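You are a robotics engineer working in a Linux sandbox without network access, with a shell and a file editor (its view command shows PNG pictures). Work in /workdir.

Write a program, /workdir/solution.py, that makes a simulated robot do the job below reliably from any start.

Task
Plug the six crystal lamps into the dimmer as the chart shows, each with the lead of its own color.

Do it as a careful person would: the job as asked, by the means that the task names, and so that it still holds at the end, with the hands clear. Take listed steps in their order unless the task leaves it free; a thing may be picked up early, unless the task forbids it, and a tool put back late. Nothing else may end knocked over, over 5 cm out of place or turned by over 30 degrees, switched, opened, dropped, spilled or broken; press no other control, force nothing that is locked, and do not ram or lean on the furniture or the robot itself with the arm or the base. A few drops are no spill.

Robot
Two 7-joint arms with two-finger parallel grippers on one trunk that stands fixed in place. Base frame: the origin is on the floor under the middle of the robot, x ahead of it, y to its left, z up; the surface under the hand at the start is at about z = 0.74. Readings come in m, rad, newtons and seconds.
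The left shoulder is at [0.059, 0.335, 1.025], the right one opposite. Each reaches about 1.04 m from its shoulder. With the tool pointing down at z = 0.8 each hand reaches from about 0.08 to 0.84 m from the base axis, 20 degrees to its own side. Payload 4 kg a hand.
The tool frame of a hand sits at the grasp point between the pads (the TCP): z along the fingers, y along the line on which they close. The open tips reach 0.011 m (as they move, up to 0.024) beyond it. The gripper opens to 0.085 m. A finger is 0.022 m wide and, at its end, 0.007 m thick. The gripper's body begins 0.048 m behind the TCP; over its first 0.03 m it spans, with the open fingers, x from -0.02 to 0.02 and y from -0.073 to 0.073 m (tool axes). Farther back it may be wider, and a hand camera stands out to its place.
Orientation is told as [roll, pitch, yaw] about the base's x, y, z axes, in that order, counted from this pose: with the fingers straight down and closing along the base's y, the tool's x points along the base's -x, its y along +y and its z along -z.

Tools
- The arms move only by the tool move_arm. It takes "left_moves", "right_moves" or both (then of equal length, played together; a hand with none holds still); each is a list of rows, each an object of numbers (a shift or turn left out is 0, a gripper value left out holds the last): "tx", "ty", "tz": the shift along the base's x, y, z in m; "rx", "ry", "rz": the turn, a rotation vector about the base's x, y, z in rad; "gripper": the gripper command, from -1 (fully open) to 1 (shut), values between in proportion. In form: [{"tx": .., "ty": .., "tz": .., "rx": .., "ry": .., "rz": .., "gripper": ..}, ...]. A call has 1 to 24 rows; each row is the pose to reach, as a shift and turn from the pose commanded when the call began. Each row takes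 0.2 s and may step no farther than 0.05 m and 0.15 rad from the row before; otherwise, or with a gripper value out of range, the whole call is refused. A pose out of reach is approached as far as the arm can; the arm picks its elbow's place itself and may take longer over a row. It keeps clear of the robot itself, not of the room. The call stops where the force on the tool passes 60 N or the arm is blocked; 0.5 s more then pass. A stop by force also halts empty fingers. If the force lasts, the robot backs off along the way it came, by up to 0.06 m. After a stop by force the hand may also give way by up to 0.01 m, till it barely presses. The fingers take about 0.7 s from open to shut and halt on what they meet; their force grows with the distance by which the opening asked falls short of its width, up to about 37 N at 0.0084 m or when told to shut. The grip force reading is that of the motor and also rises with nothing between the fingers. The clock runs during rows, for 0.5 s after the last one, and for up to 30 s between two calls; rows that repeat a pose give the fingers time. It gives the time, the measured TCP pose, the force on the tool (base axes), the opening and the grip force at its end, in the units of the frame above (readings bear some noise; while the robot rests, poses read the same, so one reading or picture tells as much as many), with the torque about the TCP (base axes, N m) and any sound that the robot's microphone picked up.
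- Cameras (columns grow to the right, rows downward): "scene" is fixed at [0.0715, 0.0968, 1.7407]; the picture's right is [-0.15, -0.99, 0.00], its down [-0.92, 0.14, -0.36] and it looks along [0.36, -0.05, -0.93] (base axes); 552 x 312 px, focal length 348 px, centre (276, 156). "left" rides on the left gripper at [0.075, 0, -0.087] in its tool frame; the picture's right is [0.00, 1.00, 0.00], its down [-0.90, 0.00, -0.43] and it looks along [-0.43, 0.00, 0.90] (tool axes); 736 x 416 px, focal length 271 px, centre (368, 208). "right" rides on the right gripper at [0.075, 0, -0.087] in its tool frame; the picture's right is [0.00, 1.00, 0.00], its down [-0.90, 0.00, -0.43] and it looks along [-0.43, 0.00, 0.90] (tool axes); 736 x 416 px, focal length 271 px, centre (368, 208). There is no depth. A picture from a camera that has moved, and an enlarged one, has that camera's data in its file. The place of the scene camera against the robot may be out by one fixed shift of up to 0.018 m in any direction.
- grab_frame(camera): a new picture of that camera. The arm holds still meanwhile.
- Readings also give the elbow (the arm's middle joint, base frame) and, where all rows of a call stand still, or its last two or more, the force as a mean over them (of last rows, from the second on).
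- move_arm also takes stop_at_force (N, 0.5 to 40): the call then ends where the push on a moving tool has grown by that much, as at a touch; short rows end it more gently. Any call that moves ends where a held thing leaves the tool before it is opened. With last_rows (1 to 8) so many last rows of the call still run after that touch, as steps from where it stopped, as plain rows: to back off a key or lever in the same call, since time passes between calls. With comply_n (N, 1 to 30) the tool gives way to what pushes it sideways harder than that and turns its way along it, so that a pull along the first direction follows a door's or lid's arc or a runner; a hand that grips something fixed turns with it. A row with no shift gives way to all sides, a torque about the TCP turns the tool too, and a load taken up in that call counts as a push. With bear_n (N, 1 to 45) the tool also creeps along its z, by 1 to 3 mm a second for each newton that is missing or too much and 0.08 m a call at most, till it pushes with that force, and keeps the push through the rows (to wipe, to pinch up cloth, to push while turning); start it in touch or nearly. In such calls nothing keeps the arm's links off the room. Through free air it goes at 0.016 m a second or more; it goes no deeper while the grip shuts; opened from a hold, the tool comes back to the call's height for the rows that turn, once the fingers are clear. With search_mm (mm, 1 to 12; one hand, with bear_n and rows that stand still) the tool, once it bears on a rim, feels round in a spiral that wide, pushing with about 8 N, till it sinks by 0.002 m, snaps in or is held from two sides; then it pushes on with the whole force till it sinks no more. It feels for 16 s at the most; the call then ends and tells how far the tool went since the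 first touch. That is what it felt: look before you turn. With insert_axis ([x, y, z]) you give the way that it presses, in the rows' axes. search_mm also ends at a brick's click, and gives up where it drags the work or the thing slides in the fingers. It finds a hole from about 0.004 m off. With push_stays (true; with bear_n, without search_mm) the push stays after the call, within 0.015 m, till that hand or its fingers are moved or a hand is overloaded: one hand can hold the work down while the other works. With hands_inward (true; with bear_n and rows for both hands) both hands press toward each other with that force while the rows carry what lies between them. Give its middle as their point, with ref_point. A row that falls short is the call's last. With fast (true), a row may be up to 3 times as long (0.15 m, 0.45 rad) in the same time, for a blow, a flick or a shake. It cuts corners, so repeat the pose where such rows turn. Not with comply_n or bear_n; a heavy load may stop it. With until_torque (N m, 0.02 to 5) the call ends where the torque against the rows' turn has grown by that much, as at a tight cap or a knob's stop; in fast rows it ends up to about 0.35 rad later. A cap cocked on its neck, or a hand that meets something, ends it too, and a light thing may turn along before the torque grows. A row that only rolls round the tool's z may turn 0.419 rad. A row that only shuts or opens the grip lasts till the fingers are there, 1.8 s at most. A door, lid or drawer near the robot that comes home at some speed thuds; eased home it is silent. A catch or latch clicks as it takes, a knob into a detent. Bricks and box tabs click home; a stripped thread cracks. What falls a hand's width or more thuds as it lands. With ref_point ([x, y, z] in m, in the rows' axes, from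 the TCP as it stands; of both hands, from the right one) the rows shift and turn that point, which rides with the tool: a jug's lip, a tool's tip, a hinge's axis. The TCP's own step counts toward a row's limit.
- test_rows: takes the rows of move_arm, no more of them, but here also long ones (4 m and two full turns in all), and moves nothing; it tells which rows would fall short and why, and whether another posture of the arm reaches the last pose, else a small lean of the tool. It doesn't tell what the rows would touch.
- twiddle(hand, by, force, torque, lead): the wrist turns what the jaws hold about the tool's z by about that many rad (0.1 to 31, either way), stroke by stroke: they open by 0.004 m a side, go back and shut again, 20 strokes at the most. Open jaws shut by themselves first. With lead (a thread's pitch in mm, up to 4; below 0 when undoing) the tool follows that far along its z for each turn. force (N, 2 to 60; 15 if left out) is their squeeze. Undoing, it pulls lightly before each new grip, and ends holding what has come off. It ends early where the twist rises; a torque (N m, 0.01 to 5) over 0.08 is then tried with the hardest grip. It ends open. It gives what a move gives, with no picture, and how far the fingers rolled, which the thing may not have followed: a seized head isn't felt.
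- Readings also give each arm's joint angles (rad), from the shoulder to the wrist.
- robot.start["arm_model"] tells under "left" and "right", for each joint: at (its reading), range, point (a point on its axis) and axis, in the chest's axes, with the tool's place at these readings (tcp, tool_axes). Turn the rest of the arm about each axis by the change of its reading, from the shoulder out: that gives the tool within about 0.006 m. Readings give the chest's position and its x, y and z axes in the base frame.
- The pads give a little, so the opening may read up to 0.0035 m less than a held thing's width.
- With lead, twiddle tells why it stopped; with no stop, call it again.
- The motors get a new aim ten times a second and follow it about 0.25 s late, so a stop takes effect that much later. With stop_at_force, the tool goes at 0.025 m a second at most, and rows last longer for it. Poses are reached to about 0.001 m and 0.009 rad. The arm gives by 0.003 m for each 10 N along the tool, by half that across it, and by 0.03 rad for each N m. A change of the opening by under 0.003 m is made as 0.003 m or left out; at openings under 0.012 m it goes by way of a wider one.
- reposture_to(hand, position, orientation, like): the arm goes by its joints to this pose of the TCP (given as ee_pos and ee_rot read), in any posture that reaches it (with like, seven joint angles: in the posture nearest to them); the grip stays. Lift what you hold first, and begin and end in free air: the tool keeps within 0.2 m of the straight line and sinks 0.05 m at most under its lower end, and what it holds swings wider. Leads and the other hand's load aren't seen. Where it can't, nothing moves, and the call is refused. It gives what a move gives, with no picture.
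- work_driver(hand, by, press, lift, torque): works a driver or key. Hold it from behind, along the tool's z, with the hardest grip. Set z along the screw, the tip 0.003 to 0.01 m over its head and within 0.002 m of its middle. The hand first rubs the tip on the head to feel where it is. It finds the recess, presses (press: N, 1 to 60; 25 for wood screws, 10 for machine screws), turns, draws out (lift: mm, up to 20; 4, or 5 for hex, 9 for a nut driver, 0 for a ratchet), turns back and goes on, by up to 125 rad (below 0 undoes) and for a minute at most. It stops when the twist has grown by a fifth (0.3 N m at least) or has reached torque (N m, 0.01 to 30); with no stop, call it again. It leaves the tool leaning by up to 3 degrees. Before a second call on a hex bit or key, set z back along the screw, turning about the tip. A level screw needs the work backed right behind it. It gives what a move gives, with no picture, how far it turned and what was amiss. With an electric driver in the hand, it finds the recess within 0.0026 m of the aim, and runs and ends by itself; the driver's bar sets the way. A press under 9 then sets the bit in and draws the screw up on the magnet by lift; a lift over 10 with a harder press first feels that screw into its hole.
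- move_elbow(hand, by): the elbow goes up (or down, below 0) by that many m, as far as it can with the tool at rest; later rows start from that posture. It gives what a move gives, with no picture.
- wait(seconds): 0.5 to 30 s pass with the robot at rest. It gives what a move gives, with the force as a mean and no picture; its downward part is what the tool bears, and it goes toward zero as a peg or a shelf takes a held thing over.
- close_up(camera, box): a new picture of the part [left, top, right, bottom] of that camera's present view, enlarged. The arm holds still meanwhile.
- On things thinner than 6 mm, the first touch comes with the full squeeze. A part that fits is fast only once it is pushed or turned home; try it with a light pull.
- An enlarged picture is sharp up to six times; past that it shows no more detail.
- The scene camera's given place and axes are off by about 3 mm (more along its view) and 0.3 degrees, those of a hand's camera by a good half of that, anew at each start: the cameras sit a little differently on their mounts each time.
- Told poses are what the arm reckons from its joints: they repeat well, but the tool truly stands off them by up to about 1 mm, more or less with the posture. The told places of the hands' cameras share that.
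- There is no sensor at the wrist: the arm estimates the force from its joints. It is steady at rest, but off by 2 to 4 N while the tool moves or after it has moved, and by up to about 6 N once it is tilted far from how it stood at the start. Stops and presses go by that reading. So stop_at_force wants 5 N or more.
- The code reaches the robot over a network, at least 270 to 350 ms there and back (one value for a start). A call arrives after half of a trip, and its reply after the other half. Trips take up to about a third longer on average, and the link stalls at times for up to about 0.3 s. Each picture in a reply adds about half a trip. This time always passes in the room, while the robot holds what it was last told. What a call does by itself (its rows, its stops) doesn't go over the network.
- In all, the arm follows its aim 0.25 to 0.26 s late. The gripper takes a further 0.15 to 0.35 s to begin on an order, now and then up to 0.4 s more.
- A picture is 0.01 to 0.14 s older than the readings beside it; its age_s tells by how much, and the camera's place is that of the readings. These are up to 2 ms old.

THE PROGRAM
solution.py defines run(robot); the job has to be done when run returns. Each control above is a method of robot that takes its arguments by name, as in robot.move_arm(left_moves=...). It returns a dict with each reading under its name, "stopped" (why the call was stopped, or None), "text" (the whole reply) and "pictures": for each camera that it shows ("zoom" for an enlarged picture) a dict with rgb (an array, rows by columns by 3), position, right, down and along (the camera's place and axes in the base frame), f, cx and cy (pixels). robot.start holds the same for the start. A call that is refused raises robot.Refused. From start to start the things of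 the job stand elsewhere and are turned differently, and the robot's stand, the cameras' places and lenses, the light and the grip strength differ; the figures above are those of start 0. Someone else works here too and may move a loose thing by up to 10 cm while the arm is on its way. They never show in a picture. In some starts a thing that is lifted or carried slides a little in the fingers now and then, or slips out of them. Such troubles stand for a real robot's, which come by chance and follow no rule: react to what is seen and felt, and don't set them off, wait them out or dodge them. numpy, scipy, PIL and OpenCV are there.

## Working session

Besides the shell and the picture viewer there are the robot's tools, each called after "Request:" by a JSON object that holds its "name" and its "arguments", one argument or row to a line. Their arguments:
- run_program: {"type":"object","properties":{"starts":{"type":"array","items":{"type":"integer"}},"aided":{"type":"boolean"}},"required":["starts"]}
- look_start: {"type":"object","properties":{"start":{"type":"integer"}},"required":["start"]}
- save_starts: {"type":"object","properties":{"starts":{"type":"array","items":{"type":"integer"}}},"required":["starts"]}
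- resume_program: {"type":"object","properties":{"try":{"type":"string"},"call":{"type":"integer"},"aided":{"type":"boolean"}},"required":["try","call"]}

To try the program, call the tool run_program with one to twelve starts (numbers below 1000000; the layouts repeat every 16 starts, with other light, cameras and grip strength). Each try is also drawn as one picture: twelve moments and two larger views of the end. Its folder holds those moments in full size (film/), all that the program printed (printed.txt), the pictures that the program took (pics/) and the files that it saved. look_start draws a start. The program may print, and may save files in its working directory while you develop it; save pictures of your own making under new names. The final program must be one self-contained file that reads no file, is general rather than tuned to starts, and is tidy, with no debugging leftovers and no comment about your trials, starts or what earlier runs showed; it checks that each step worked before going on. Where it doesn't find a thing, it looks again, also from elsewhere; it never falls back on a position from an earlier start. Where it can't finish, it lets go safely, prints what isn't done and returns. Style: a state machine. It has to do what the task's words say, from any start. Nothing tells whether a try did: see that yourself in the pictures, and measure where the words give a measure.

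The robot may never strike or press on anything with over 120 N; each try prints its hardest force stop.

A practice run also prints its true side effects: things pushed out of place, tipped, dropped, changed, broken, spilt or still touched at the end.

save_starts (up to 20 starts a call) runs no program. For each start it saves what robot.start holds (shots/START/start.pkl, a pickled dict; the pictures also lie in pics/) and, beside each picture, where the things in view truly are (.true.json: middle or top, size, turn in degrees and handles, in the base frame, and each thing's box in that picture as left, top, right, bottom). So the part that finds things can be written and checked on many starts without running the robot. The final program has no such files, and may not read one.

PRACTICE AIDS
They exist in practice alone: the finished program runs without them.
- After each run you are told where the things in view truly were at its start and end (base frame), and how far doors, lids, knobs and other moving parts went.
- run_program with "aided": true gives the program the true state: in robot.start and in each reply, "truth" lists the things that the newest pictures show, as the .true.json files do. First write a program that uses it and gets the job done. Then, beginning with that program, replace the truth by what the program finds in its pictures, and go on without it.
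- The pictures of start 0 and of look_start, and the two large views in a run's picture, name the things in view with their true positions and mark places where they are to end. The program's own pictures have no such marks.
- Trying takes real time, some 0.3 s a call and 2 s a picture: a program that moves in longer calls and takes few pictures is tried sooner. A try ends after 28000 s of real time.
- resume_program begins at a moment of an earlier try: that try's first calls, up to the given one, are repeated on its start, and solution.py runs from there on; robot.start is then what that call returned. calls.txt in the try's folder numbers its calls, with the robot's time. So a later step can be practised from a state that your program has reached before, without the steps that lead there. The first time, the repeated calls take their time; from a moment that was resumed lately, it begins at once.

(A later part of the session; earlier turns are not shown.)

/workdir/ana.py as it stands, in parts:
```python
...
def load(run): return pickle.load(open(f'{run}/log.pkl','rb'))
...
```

```bash
cd /workdir && cat src/f_job.py; cat ana.py mont.py; cat exp.py
```

```text
OPEN, NARROW, SHUT = -1.0, 0.45, 1.0
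PITCH = -0.15
FINGER_REACH, FINGER_HALF_WIDTH = 0.024, 0.011


def grasp_pose(centre, yaw, pitch, clearance=0.004, behind=0.004):
    """The tool's pose with the fingertips beside a lying plug, that far above the table."""
    axes = orientation(pitch, yaw)
    tips = np.append((centre - behind * heading(yaw))[:2], TABLE_Z + clearance + FINGER_HALF_WIDTH * abs(np.sin(pitch)))
    return tips - FINGER_REACH * axes[:, 2], axes


class Job:
    """The state machine. Each state is a method that returns the next state."""

    def __init__(self, robot):
        self.robot = robot
        self.sounds = []
        self.arms = {hand: Arm(robot, hand, self.sounds) for hand in HANDS}
        self.face_x, self.middle_y = 0.5, 0.0
        self.wanted = {}
        self.done = set()
        self.tries = 0

    def run(self):
        state = self.survey
        while state is not None:
            try:
                state = state()
            except Trouble as trouble:
                print("trouble", trouble)
                self.tries += 5
                state = self.look

    def rest(self, arm, away=0.30):
        arm.rise(0.88)
        arm.mend_posture()
        arm.move(np.array([self.face_x - 0.08, away * arm.side, 1.04]), orientation(0.2), NARROW)

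    def survey(self):
        left, right = self.arms["left"], self.arms["right"]
        self.rest(right, 0.36)
        self.rest(left, 0.36)
        right.move(np.array([0.44, 0.0, 1.22]), orientation(-0.6), OPEN)
        chart = right.picture((128, 0, 608, 271))
        right.move(np.array([0.41, 0.0, 0.95]), orientation(-0.6))
        first = View(right.picture())
        socket_z = TABLE_Z + SOCKET_HEIGHT
        self.face_x = face_distance(first, socket_z)
        rings = np.array(sorted((point for _, point in ring_peaks(first, self.face_x, socket_z, 0.012)), key=lambda p: -p[1]))
        middle = split_row(rings)[0].mean(axis=0)
        self.middle_y = middle[1]
        u, v = first.project(middle + 0.015 * Z)
        front = right.picture((u - 130, v - 73, u + 130, v + 73))
        pictures = [("right", first.picture)]
        for arm in (right, left):
            for back, out, height, pitch, yaw in ((0.12, 0.15, 0.95, -0.6, 0), (0.10, 0.03, 0.83, -0.5, 0), (0.10, 0.12, 0.84, -0.4, 0.5),
                                                  (0.08, 0.19, 0.85, -0.3, -0.5), (0.07, 0.30, 0.83, -0.3, 0), (0.07, 0.25, 0.83, 0.1, 0)):
                arm.move(np.array([self.face_x - back, self.middle_y + out * arm.side, height]), orientation(pitch, yaw * arm.side), OPEN)
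                pictures.append((arm.hand, arm.picture()))
            self.rest(arm)
        sockets, mounts = locate_sockets(pictures, self.face_x)
        for hand, arm in self.arms.items():
            arm.mount = mounts[hand]
        self.face_x = sockets[:, 0].mean()
        ports, lamps = split_row(sockets)
        colours = lamp_colours([View(picture, mounts[hand]) for hand, picture in pictures], lamps)
        plan = read_chart(View(chart), port_digits(View(front, mounts["right"]), ports))
        print(np.round(ports.mean(axis=0), 4))
        for colour, lamp in zip(colours, lamps):
            self.wanted[colour, "lamp"], self.wanted[colour, "port"] = lamp, ports[plan[colour]]
        return self.look

    def loose(self, view, colour):
        homes = [view.project(self.wanted[key] - 0.015 * X) for key in self.done if key[0] == colour]
        return [plug for plug in view.plugs(colour, self.face_x) if plug[0] < 0.35 and all(
            np.linalg.norm(view.project(plug[1]) - home) > 0.014 * view.f / np.linalg.norm(plug[1] - view.origin) for home in homes)]

    def look(self):
        if self.tries > 16:
            return self.finish
        self.tries += 1
        self.robot.tag = "over"
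        views = []
        for arm in self.arms.values():
            self.rest(arm)
            views.append(LeadView(arm.picture(), arm.mount, self.face_x))
        options = []
        for colour in COLOURS:
            free = sorted((key for key in self.wanted if key[0] == colour and key not in self.done), key=lambda key: -self.wanted[key][1])
            if not free:
                continue
            seen = sorted((plug for view in views for plug in self.loose(view, colour)), key=lambda plug: plug[0])
            plugs = []
            for plug in seen:
                if plug[0] < 0.35 and all(np.linalg.norm(plug[1] - other[1]) > 0.015 for other in plugs) and len(plugs) < len(free):
                    plugs.append(plug)
            plugs.sort(key=lambda plug: -plug[1][1])
            for plug, key in zip(plugs, free):
                options.append((-len(free) + abs(plug[1][1] - self.wanted[key][1]), key, plug))
        if not options:
            return self.finish
        _, self.key, (misfit, self.centre, self.yaw) = min(options, key=lambda option: option[0])
        self.socket = self.wanted[self.key]
        self.arm = self.arms["left" if self.centre[1] + self.socket[1] > 0 else "right"]
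        print(self.robot.n, *self.key, self.arm.hand[0], np.round(self.centre[:2], 2), round(self.yaw, 1), round(misfit, 2), end=" ")
        return self.approach

    def approach(self):
        arm = self.arm
        self.robot.tag = "near"
        for _ in range(3):
            if abs(self.yaw) > 1.7:
                raise Trouble("turned")
            position, axes = grasp_pose(self.centre, self.yaw, PITCH)
            if np.linalg.norm((position - arm.position)[:2]) > 0.05:
                arm.move(np.append(position[:2], 0.9), axes)
            arm.move(position + 0.06 * Z, axes, NARROW)
            view = LeadView(arm.picture(), arm.mount, self.face_x)
            plugs = self.loose(view, self.key[0])
            if not plugs:
                return self.look
            misfit, centre, yaw = min(plugs, key=lambda plug: np.linalg.norm(plug[1] - self.centre))
            steady = np.linalg.norm(centre - self.centre) < 0.012 and abs(wrap(yaw - self.yaw)) < 0.25
            self.centre, self.yaw = centre, yaw
            if steady:
                return self.grasp
        return self.look

    def grasp(self):
        arm = self.arm
        position, axes = grasp_pose(self.centre, self.yaw, PITCH)
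        arm.move(position + 0.02 * Z, axes)
        ok = arm.glide(position, axes, stop_at_force=12)
        gap = arm.grip(SHUT)
        print(round(gap * 1000, 1), "" if ok else "STOP", end=" ")
        if not 0.011 < gap < 0.0145:
            arm.grip(NARROW)
            print()
            return self.look
        self.hold = plug_axes(self.yaw).T @ (arm.position - self.centre) * [1, 0, 1]
        return self.carry

    def carry(self):
        arm = self.arm
        axes = orientation(PITCH)
        arm.glide(arm.position + 0.03 * Z, step=0.015)
        arm.move(np.array([min(arm.position[0], self.face_x - 0.08), arm.position[1], self.socket[2] + 0.04 + self.hold[2]]), step=0.02)
        arm.move(self.socket + self.hold + [-0.08, 0, 0.04], axes, step=0.025)
        self.robot.tag = "held"
        arm.picture((268, 160, 468, 273))
        if arm.read("finger_gap") < 0.011:
            print("lost")
            return self.look
        return self.insert

    def insert(self):
        arm = self.arm
        axes = orientation(PITCH)
        arm.move(self.socket + self.hold + [-0.031, 0, 0.02], axes, step=0.02)
        arm.move(self.socket + self.hold + [-0.028, 0, 0], axes, step=0.01, tolerance=0.0007)
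        self.sounds.clear()
        for force in (15, 25):
            arm.rows([{"tx": 0.002 * (i + 1)} for i in range(18)], stop_at_force=force)
            print(self.sounds, np.round((arm.position - self.hold - self.socket + 0.013 * X) * 1000, 1), np.round(arm.read("ft_force")), end=" ")
            if "snap" in self.sounds:
                break
        self.done.add(self.key)
        arm.grip(NARROW)
        print()
        arm.glide(arm.position + 0.03 * Z, step=0.01)
        return self.look

    def finish(self):
        for arm in self.arms.values():
            self.rest(arm)
        print("not done:", [key for key in self.wanted if key not in self.done])


def run(robot):
    Job(robot).run()
import pickle,numpy as np,cv2,json
def load(run): return pickle.load(open(f'{run}/log.pkl','rb'))
def pics(log): return [p for t,r in log for c,p in r.get('pictures',{}).items()]
def pic(path):
    p=json.load(open(path+'.json')); p={k:(np.array(v) if isinstance(v,list) else v) for k,v in p.items()}
    p['rgb']=cv2.imread(path+'.png')[:,:,::-1].copy(); return p
def ray(p,u,v):
    d=p['along']+p['right']*(u-p['cx'])/p['f']+p['down']*(v-p['cy'])/p['f']; return d/np.linalg.norm(d)
def proj(p,X):
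    d=np.asarray(X)-p['position']; z=d@p['along']
    return np.stack([p['cx']+p['f']*(d@p['right'])/z,p['cy']+p['f']*(d@p['down'])/z],-1)
def tri(obs):
    A=np.zeros((3,3));b=np.zeros(3)
    for p,u,v in obs:
        d=ray(p,u,v);M=np.eye(3)-np.outer(d,d);A+=M;b+=M@p['position']
    X=np.linalg.solve(A,b); return X,[np.round(proj(p,X)-[u,v],1).tolist() for p,u,v in obs]
def rect(p,o,a,b,w,h,res):
    i,j=np.meshgrid(np.arange(w),np.arange(h))
    X=np.array(o)+i[...,None]*res*np.array(a)+j[...,None]*res*np.array(b)
    uv=proj(p,X).astype(np.float32)
    return cv2.remap(p['rgb'],uv[...,0]-.5,uv[...,1]-.5,cv2.INTER_CUBIC)
def loadlog(run):
    L=pickle.load(open(f'runs/{run}/log.pkl','rb'))
    for n,kw,r,tag in L:
        for p in r['pictures'].values(): p['rgb']=cv2.imdecode(np.frombuffer(p['rgb'],np.uint8),1)
    return L
def extra(r): return [l for l in r['text'].split('\n') if not (l.startswith(('left_','right_','time','chest','stops so','hardest')) or 'joints allow' in l)]
import sys,cv2,numpy as np
def mont(files,out,cols=2,w=736,label=True):
    ims=[]
    for f in files:
        im=cv2.imread(f) if isinstance(f,str) else f
        h=int(round(w*416/736)); sc=min(w/im.shape[1],h/im.shape[0])
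        im2=cv2.resize(im,None,fx=sc,fy=sc,interpolation=cv2.INTER_AREA if sc<1 else cv2.INTER_CUBIC)
        c=np.zeros((h,w,3),np.uint8); c[:im2.shape[0],:im2.shape[1]]=im2[:h,:w]
        if label and isinstance(f,str): cv2.putText(c,f.split('/')[-1][:-4],(4,16),0,0.5,(0,255,255),1)
        ims.append(c)
    while len(ims)%cols: ims.append(np.zeros_like(ims[0]))
    cv2.imwrite(out,np.vstack([np.hstack(ims[i:i+cols]) for i in range(0,len(ims),cols)]))
if __name__=='__main__':
    mont(sys.argv[4:],sys.argv[1],int(sys.argv[2]),int(sys.argv[3]))
def run(robot):
    np.set_printoptions(precision=1,suppress=True,linewidth=200)
    S=[]; arm=Arm(robot,'left',S); R=orientation(-0.15); off=R.T@np.array([0.0322,-0.0003,-0.0229])
    arm.rows([{}])
    def truth():
        r=robot.close_up(camera='left',box=[268,180,468,293]); t=[t for t in r['truth'] if t['name']=='purple plug' and t['centre'][2]>0.755][0]
        return (t['centre']-arm.position)*1000,t['tilt']
    for y,dp,dz in [(.0725,-0.03,0.5),(.0725,-0.03,1.5),(.0725,-0.06,0.5),(.0725,0,1),(.0395,-0.03,1),(.0395,0,1),(.0065,-0.03,1),(.155,-0.03,1),(.255,-0.03,1),(.255,0,1),(.0725,0,0)]:
        R=orientation(-0.15+dp); tip=np.array([0.545,y,0.77+dz/1000]); S.clear()
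        arm.move(tip-R@off-0.006*X,R); arm.move(tip-R@off,R,tolerance=0.0004); P0=arm.position; out=[]
        for i in range(11):
            arm.rows([{'tx':0.0025},{'tx':0.0025}]); out.append('%.1f:%.0f'%((arm.position[0]-P0[0])*1000-2,-arm.read('ft_force')[0]))
            if 'snap' in S or arm.read('ft_force')[0]<-22: break
        ok='snap' in S
        arm.rows([{'tx':-0.0025*(i+1)/13*(len(out)+5)} for i in range(13)])
        print(y,dp,dz,' '.join(out),ok,truth())
```

```bash
cd /workdir && ls runs | tail -30; ls runs/012_start0 runs/012_start0/pics | head -60; ls shots | head -50; cat t_held.py | head -40
```

```text
002_start0
003_start0
004_start0
005_start0
005_start1
005_start4
006_start0
007_start0
009_start1
009_start16
009_start2
009_start20
009_start3
009_start5
009_start6
009_start7
010_start1
011_start0
011_start1
011_start3
011_start4
012_start0
012_start1
012_start4
013_start0
014_start0
015_start0
runs/012_start0:
cal.pkl
calls.txt
film
film.png
log.pkl
pics
printed.txt
solution.py

runs/012_start0/pics:
000_left.json
000_left.png
000_right.json
000_right.png
000_scene.json
000_scene.png
008_zoom.json
008_zoom.png
010_right.json
010_right.png
011_zoom.json
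011_zoom.png
014_right.json
014_right.png
016_right.json
016_right.png
019_right.json
019_right.png
021_right.json
021_right.png
024_right.json
024_right.png
026_right.json
026_right.png
031_left.json
031_left.png
033_left.json
033_left.png
036_left.json
036_left.png
038_left.json
038_left.png
041_left.json
041_left.png
043_left.json
043_left.png
048_left.json
048_left.png
050_right.json
050_right.png
054_left.json
054_left.png
063_zoom.json
063_zoom.png
074_left.json
074_left.png
077_right.json
077_right.png
081_right.json
0
1
10
11
12
13
14
15
16
17
18
19
2
20
21
22
23
24
25
26
27
28
29
3
30
31
32
33
34
35
4
5
6
7
8
9
import sys
from ana import *
from mont import mont
np.set_printoptions(precision=1,suppress=True,linewidth=200)
ims=[]
for run in sys.argv[1:]:
    L=loadlog(run); last=None
    for i,(n,kw,r,tag) in enumerate(L):
        if 'left_ee_pos' in r: last=r
        if 'zoom' in r['pictures'] and tag=='held':
            h=kw['camera']; P=np.array(last[h+'_ee_pos']); T=[t for t in r['truth'] if 'plug' in t['name'] and np.linalg.norm(t['centre']-P)<0.04]
            snap=[k for k in range(i,min(i+6,len(L))) if 'snap' in str(L[k][2].get('heard'))]
            print(run,i,h[0],[(t['name'][:-5],(np.array(t['centre'])-P)*1000,t['yaw'],t['tilt']) for t in T],last[h+'_ee_rot'],'SNAP' if snap else '')
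            im=r['pictures']['zoom']['rgb'][:,130:606,::-1].copy(); cv2.putText(im,f'{i} '+(str(T[0]['tilt']) if T else '')+(' ok' if snap else ''),(5,40),0,1.3,(0,255,255),2); ims.append(cv2.resize(im,(238,208),interpolation=cv2.INTER_AREA))
while len(ims)%6: ims.append(ims[0]*0)
cv2.imwrite('v/a.png',np.vstack([np.hstack(ims[i:i+6]) for i in range(0,len(ims),6)]))
```

Request:
{"name": "look_start", "arguments": {
  "start": 2
}}

```text
time: 0.0
left_ee_pos: [0.4449, 0.1156, 1.0696]
left_ee_rot: [-0.002, 0.0, -0.002]
left_ft_force: [0.0, 0.0, 0.0]
left_moment: [0.0, 0.0, 0.0]
left_finger_gap: 0.0853
left_finger_force: 0.0
left_joint angles: [0.168, 0.356, -0.496, 1.391, 0.166, 1.435, 2.484]
left_elbow: [0.2029, 0.312, 1.4201]
right_ee_pos: [0.4122, -0.204, 1.1056]
right_ee_rot: [0.002, -0.002, 0.0]
right_ft_force: [0.0, 0.0, 0.0]
right_moment: [0.0, 0.0, 0.0]
right_finger_gap: 0.0853
right_finger_force: 0.1
right_joint angles: [-0.482, 0.297, -1.107, 1.485, 0.264, 1.52, 2.52]
right_elbow: [0.1601, -0.392, 1.4288]
chest position: [0.0001, -0.0, 1.0249]
chest axes: [[1.0, 0.0, 0.0], [0.0, 1.0, 0.0], [0.0, 0.0, 1.0]]
pictures: runs/016_start2/pics/000_scene.png, runs/016_start2/pics/000_right.png, runs/016_start2/pics/000_left.png
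```

View /workdir/runs/012_start0/film.png

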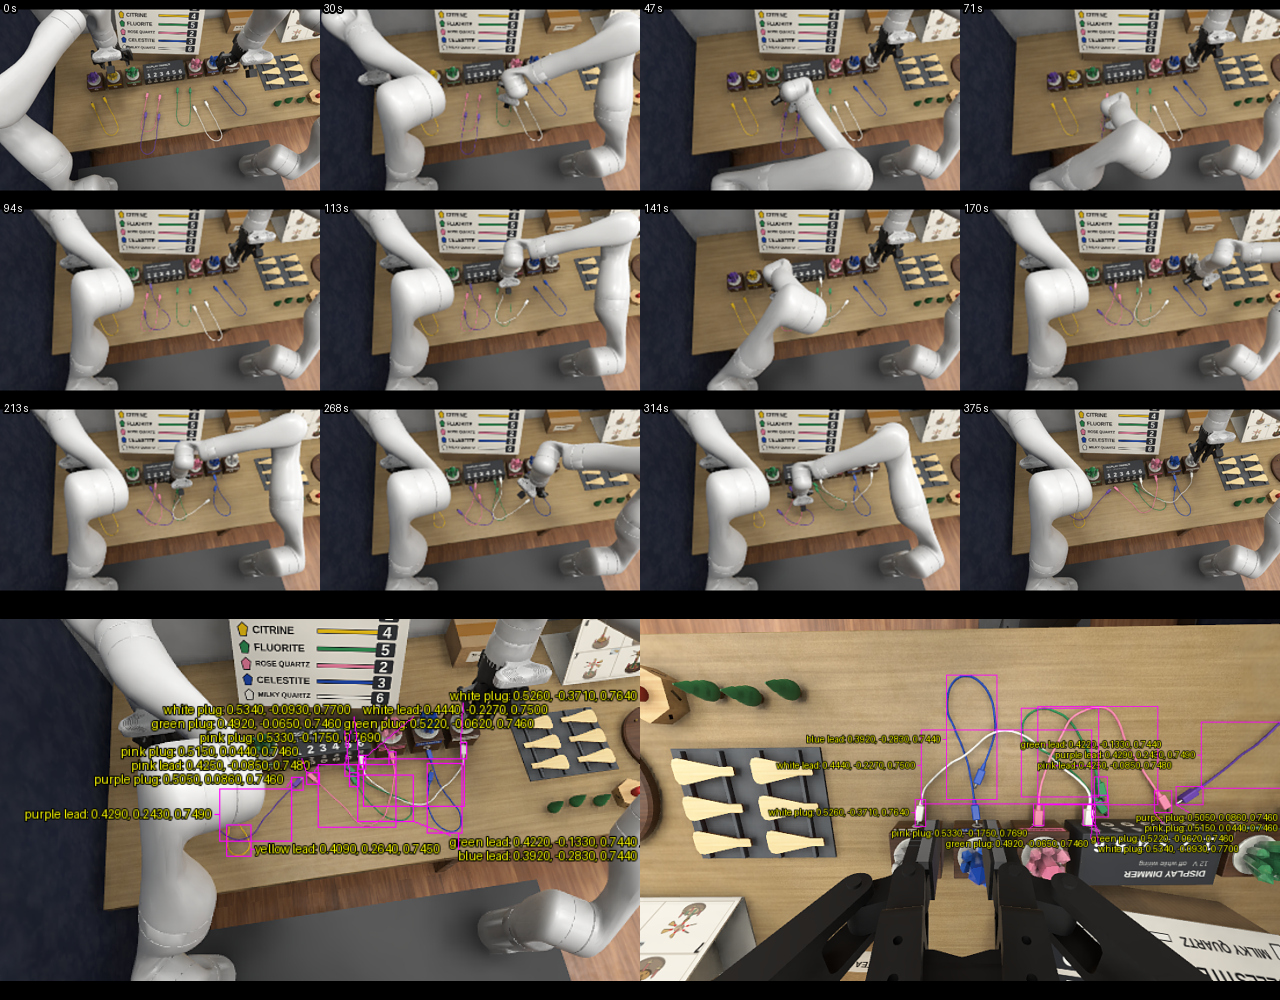

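```bash
cd /workdir && python3 - <<'E'
import cv2,numpy as np,pickle
ims=[]
for s in range(16):
    d=pickle.load(open(f'shots/{s}/start.pkl','rb'))
    im=d['pictures']['scene']['rgb'][:,:,::-1]
    ims.append(cv2.resize(im[70:200,130:480],None,fx=1.4,fy=1.4,interpolation=cv2.INTER_CUBIC))
cv2.imwrite('v/a.png',np.vstack([np.hstack(ims[i:i+4]) for i in range(0,16,4)]))
E
```

```text
(no output)
```

View /workdir/v/a.png

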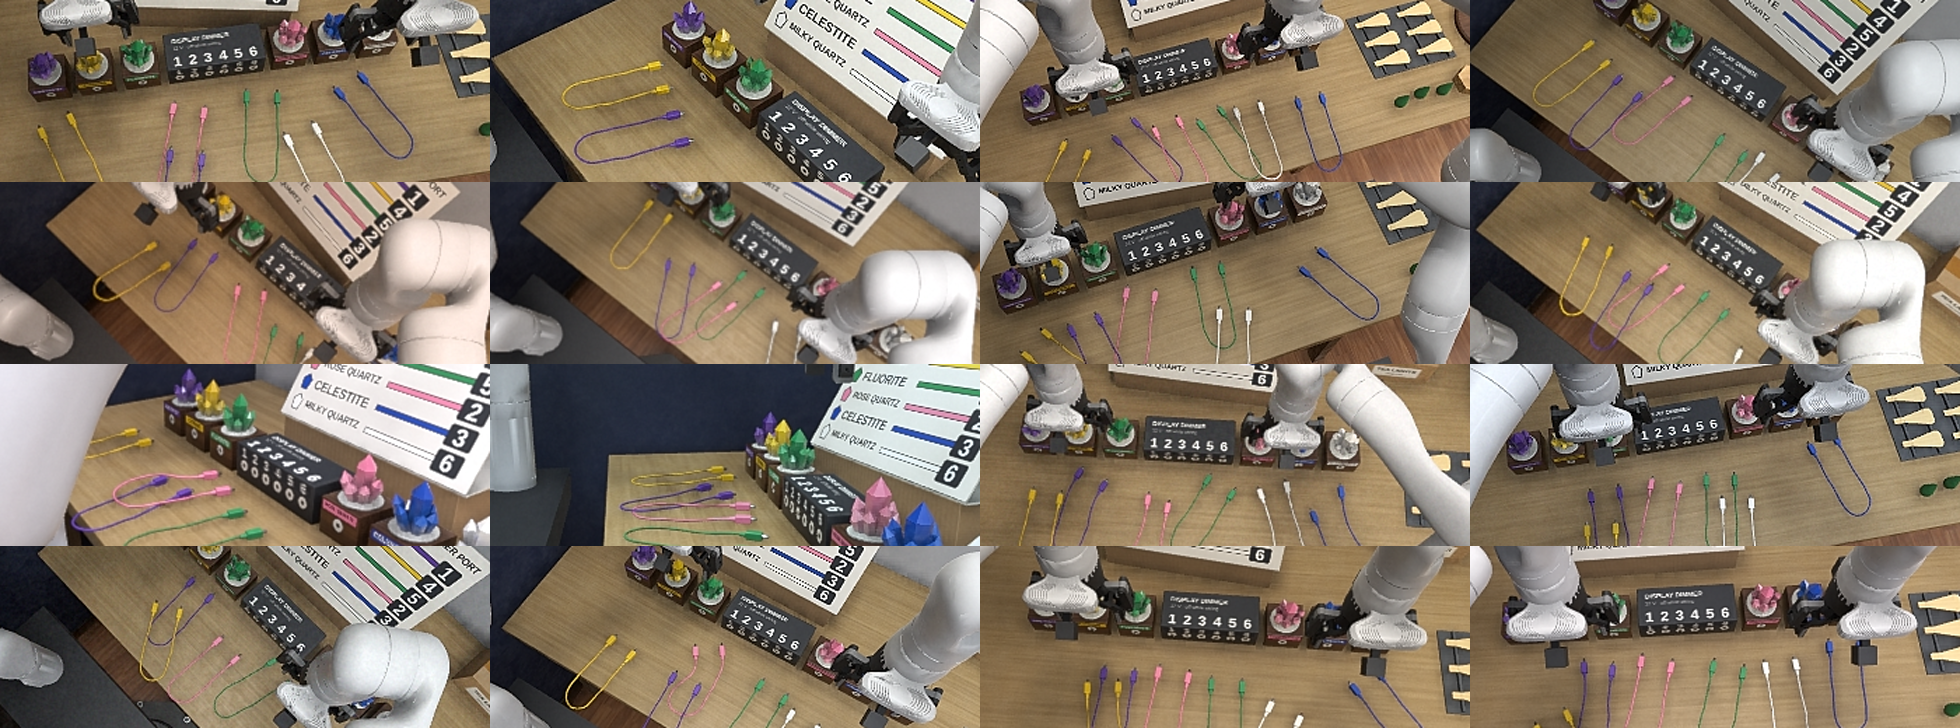

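```bash
cd /workdir && ls -la src && cat runs/012_start0/printed.txt | head -30
```

```text
total 56
drwxr-xr-x 2 agent agent  4096 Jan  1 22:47 .
drwxr-xr-x 9 agent agent  4096 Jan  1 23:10 ..
-rw-r--r-- 1 agent agent  3078 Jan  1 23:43 a_base.py
-rw-r--r-- 1 agent agent  1306 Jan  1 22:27 b_rings.py
-rw-r--r-- 1 agent agent  9192 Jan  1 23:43 c_survey.py
-rw-r--r-- 1 agent agent 10106 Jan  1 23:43 d_plugs.py
-rw-r--r-- 1 agent agent  3980 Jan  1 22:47 e_arm.py
-rw-r--r-- 1 agent agent  8202 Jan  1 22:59 f_job.py
[ 0.5468 -0.0096  0.7685]
41 purple port l [0.36 0.06] -0.2 0.07 12.9  [] [-10.2  -0.1   0.2] [-1. -1. -2.] [] [-9.4 -0.6  0.4] [-0. -0. -0.] 
62 white port r [ 0.37 -0.14] 0.3 0.09 12.9  [] [-8.4  0.2  1.3] [-3.  1.  1.] ['snap'] [-1.1  0.1  1.2] [-5.  0.  3.] 
83 pink port l [0.48 0.1 ] -0.3 0.06 13.3  [] [-10.7  -0.4   0.2] [ 1.  2. -1.] [] [-9.8 -0.2  0.6] [ 2.  2. -0.] 
105 blue lamp r [ 0.49 -0.34] 0.4 0.05 12.9  [] [-10.3  -0.1   0.1] [-1.  1.  1.] [] [-9.6 -0.1  0.6] [-2. -0.  1.] 
125 green port r [ 0.47 -0.14] -0.2 0.09 12.9  [] [-10.4  -0.2   0.3] [-1.  1.  2.] [] [-9.9 -0.1  0.7] [-1. -0.  2.] 
146 yellow lamp l [0.47 0.38] 0.4 0.08 12.9  [] [-11.1  -0.3  -0.1] [ 1.  0. -1.] [] [-10.2  -0.4  -0.2] [ 1. -0. -1.] 
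169 white lamp r [ 0.4  -0.21] -1.1 0.12 12.9  [] [-9.8 -0.   0.4] [-0. -1.  1.] [] [-8.8  0.3  0.9] [-1. -0.  2.] 
190 pink lamp r [0.53 0.04] -0.4 0.06 13.3  ['snap'] [-1.5  0.3  0.1] [-1. -0.  0.] 
215 purple lamp l [0.4  0.15] 1.0 0.08 12.9  [] [-9.7 -0.2  0.7] [ 0. -1. -2.] [] [-7.6 -0.5  0.8] [ 2. -4. -0.] 
236 green lamp l [ 0.49 -0.07] -3.1 0.26 trouble turned
240 green lamp l [ 0.49 -0.07] -3.1 0.25 trouble turned
not done: [('yellow', 'port'), ('green', 'lamp'), ('blue', 'port')]
```

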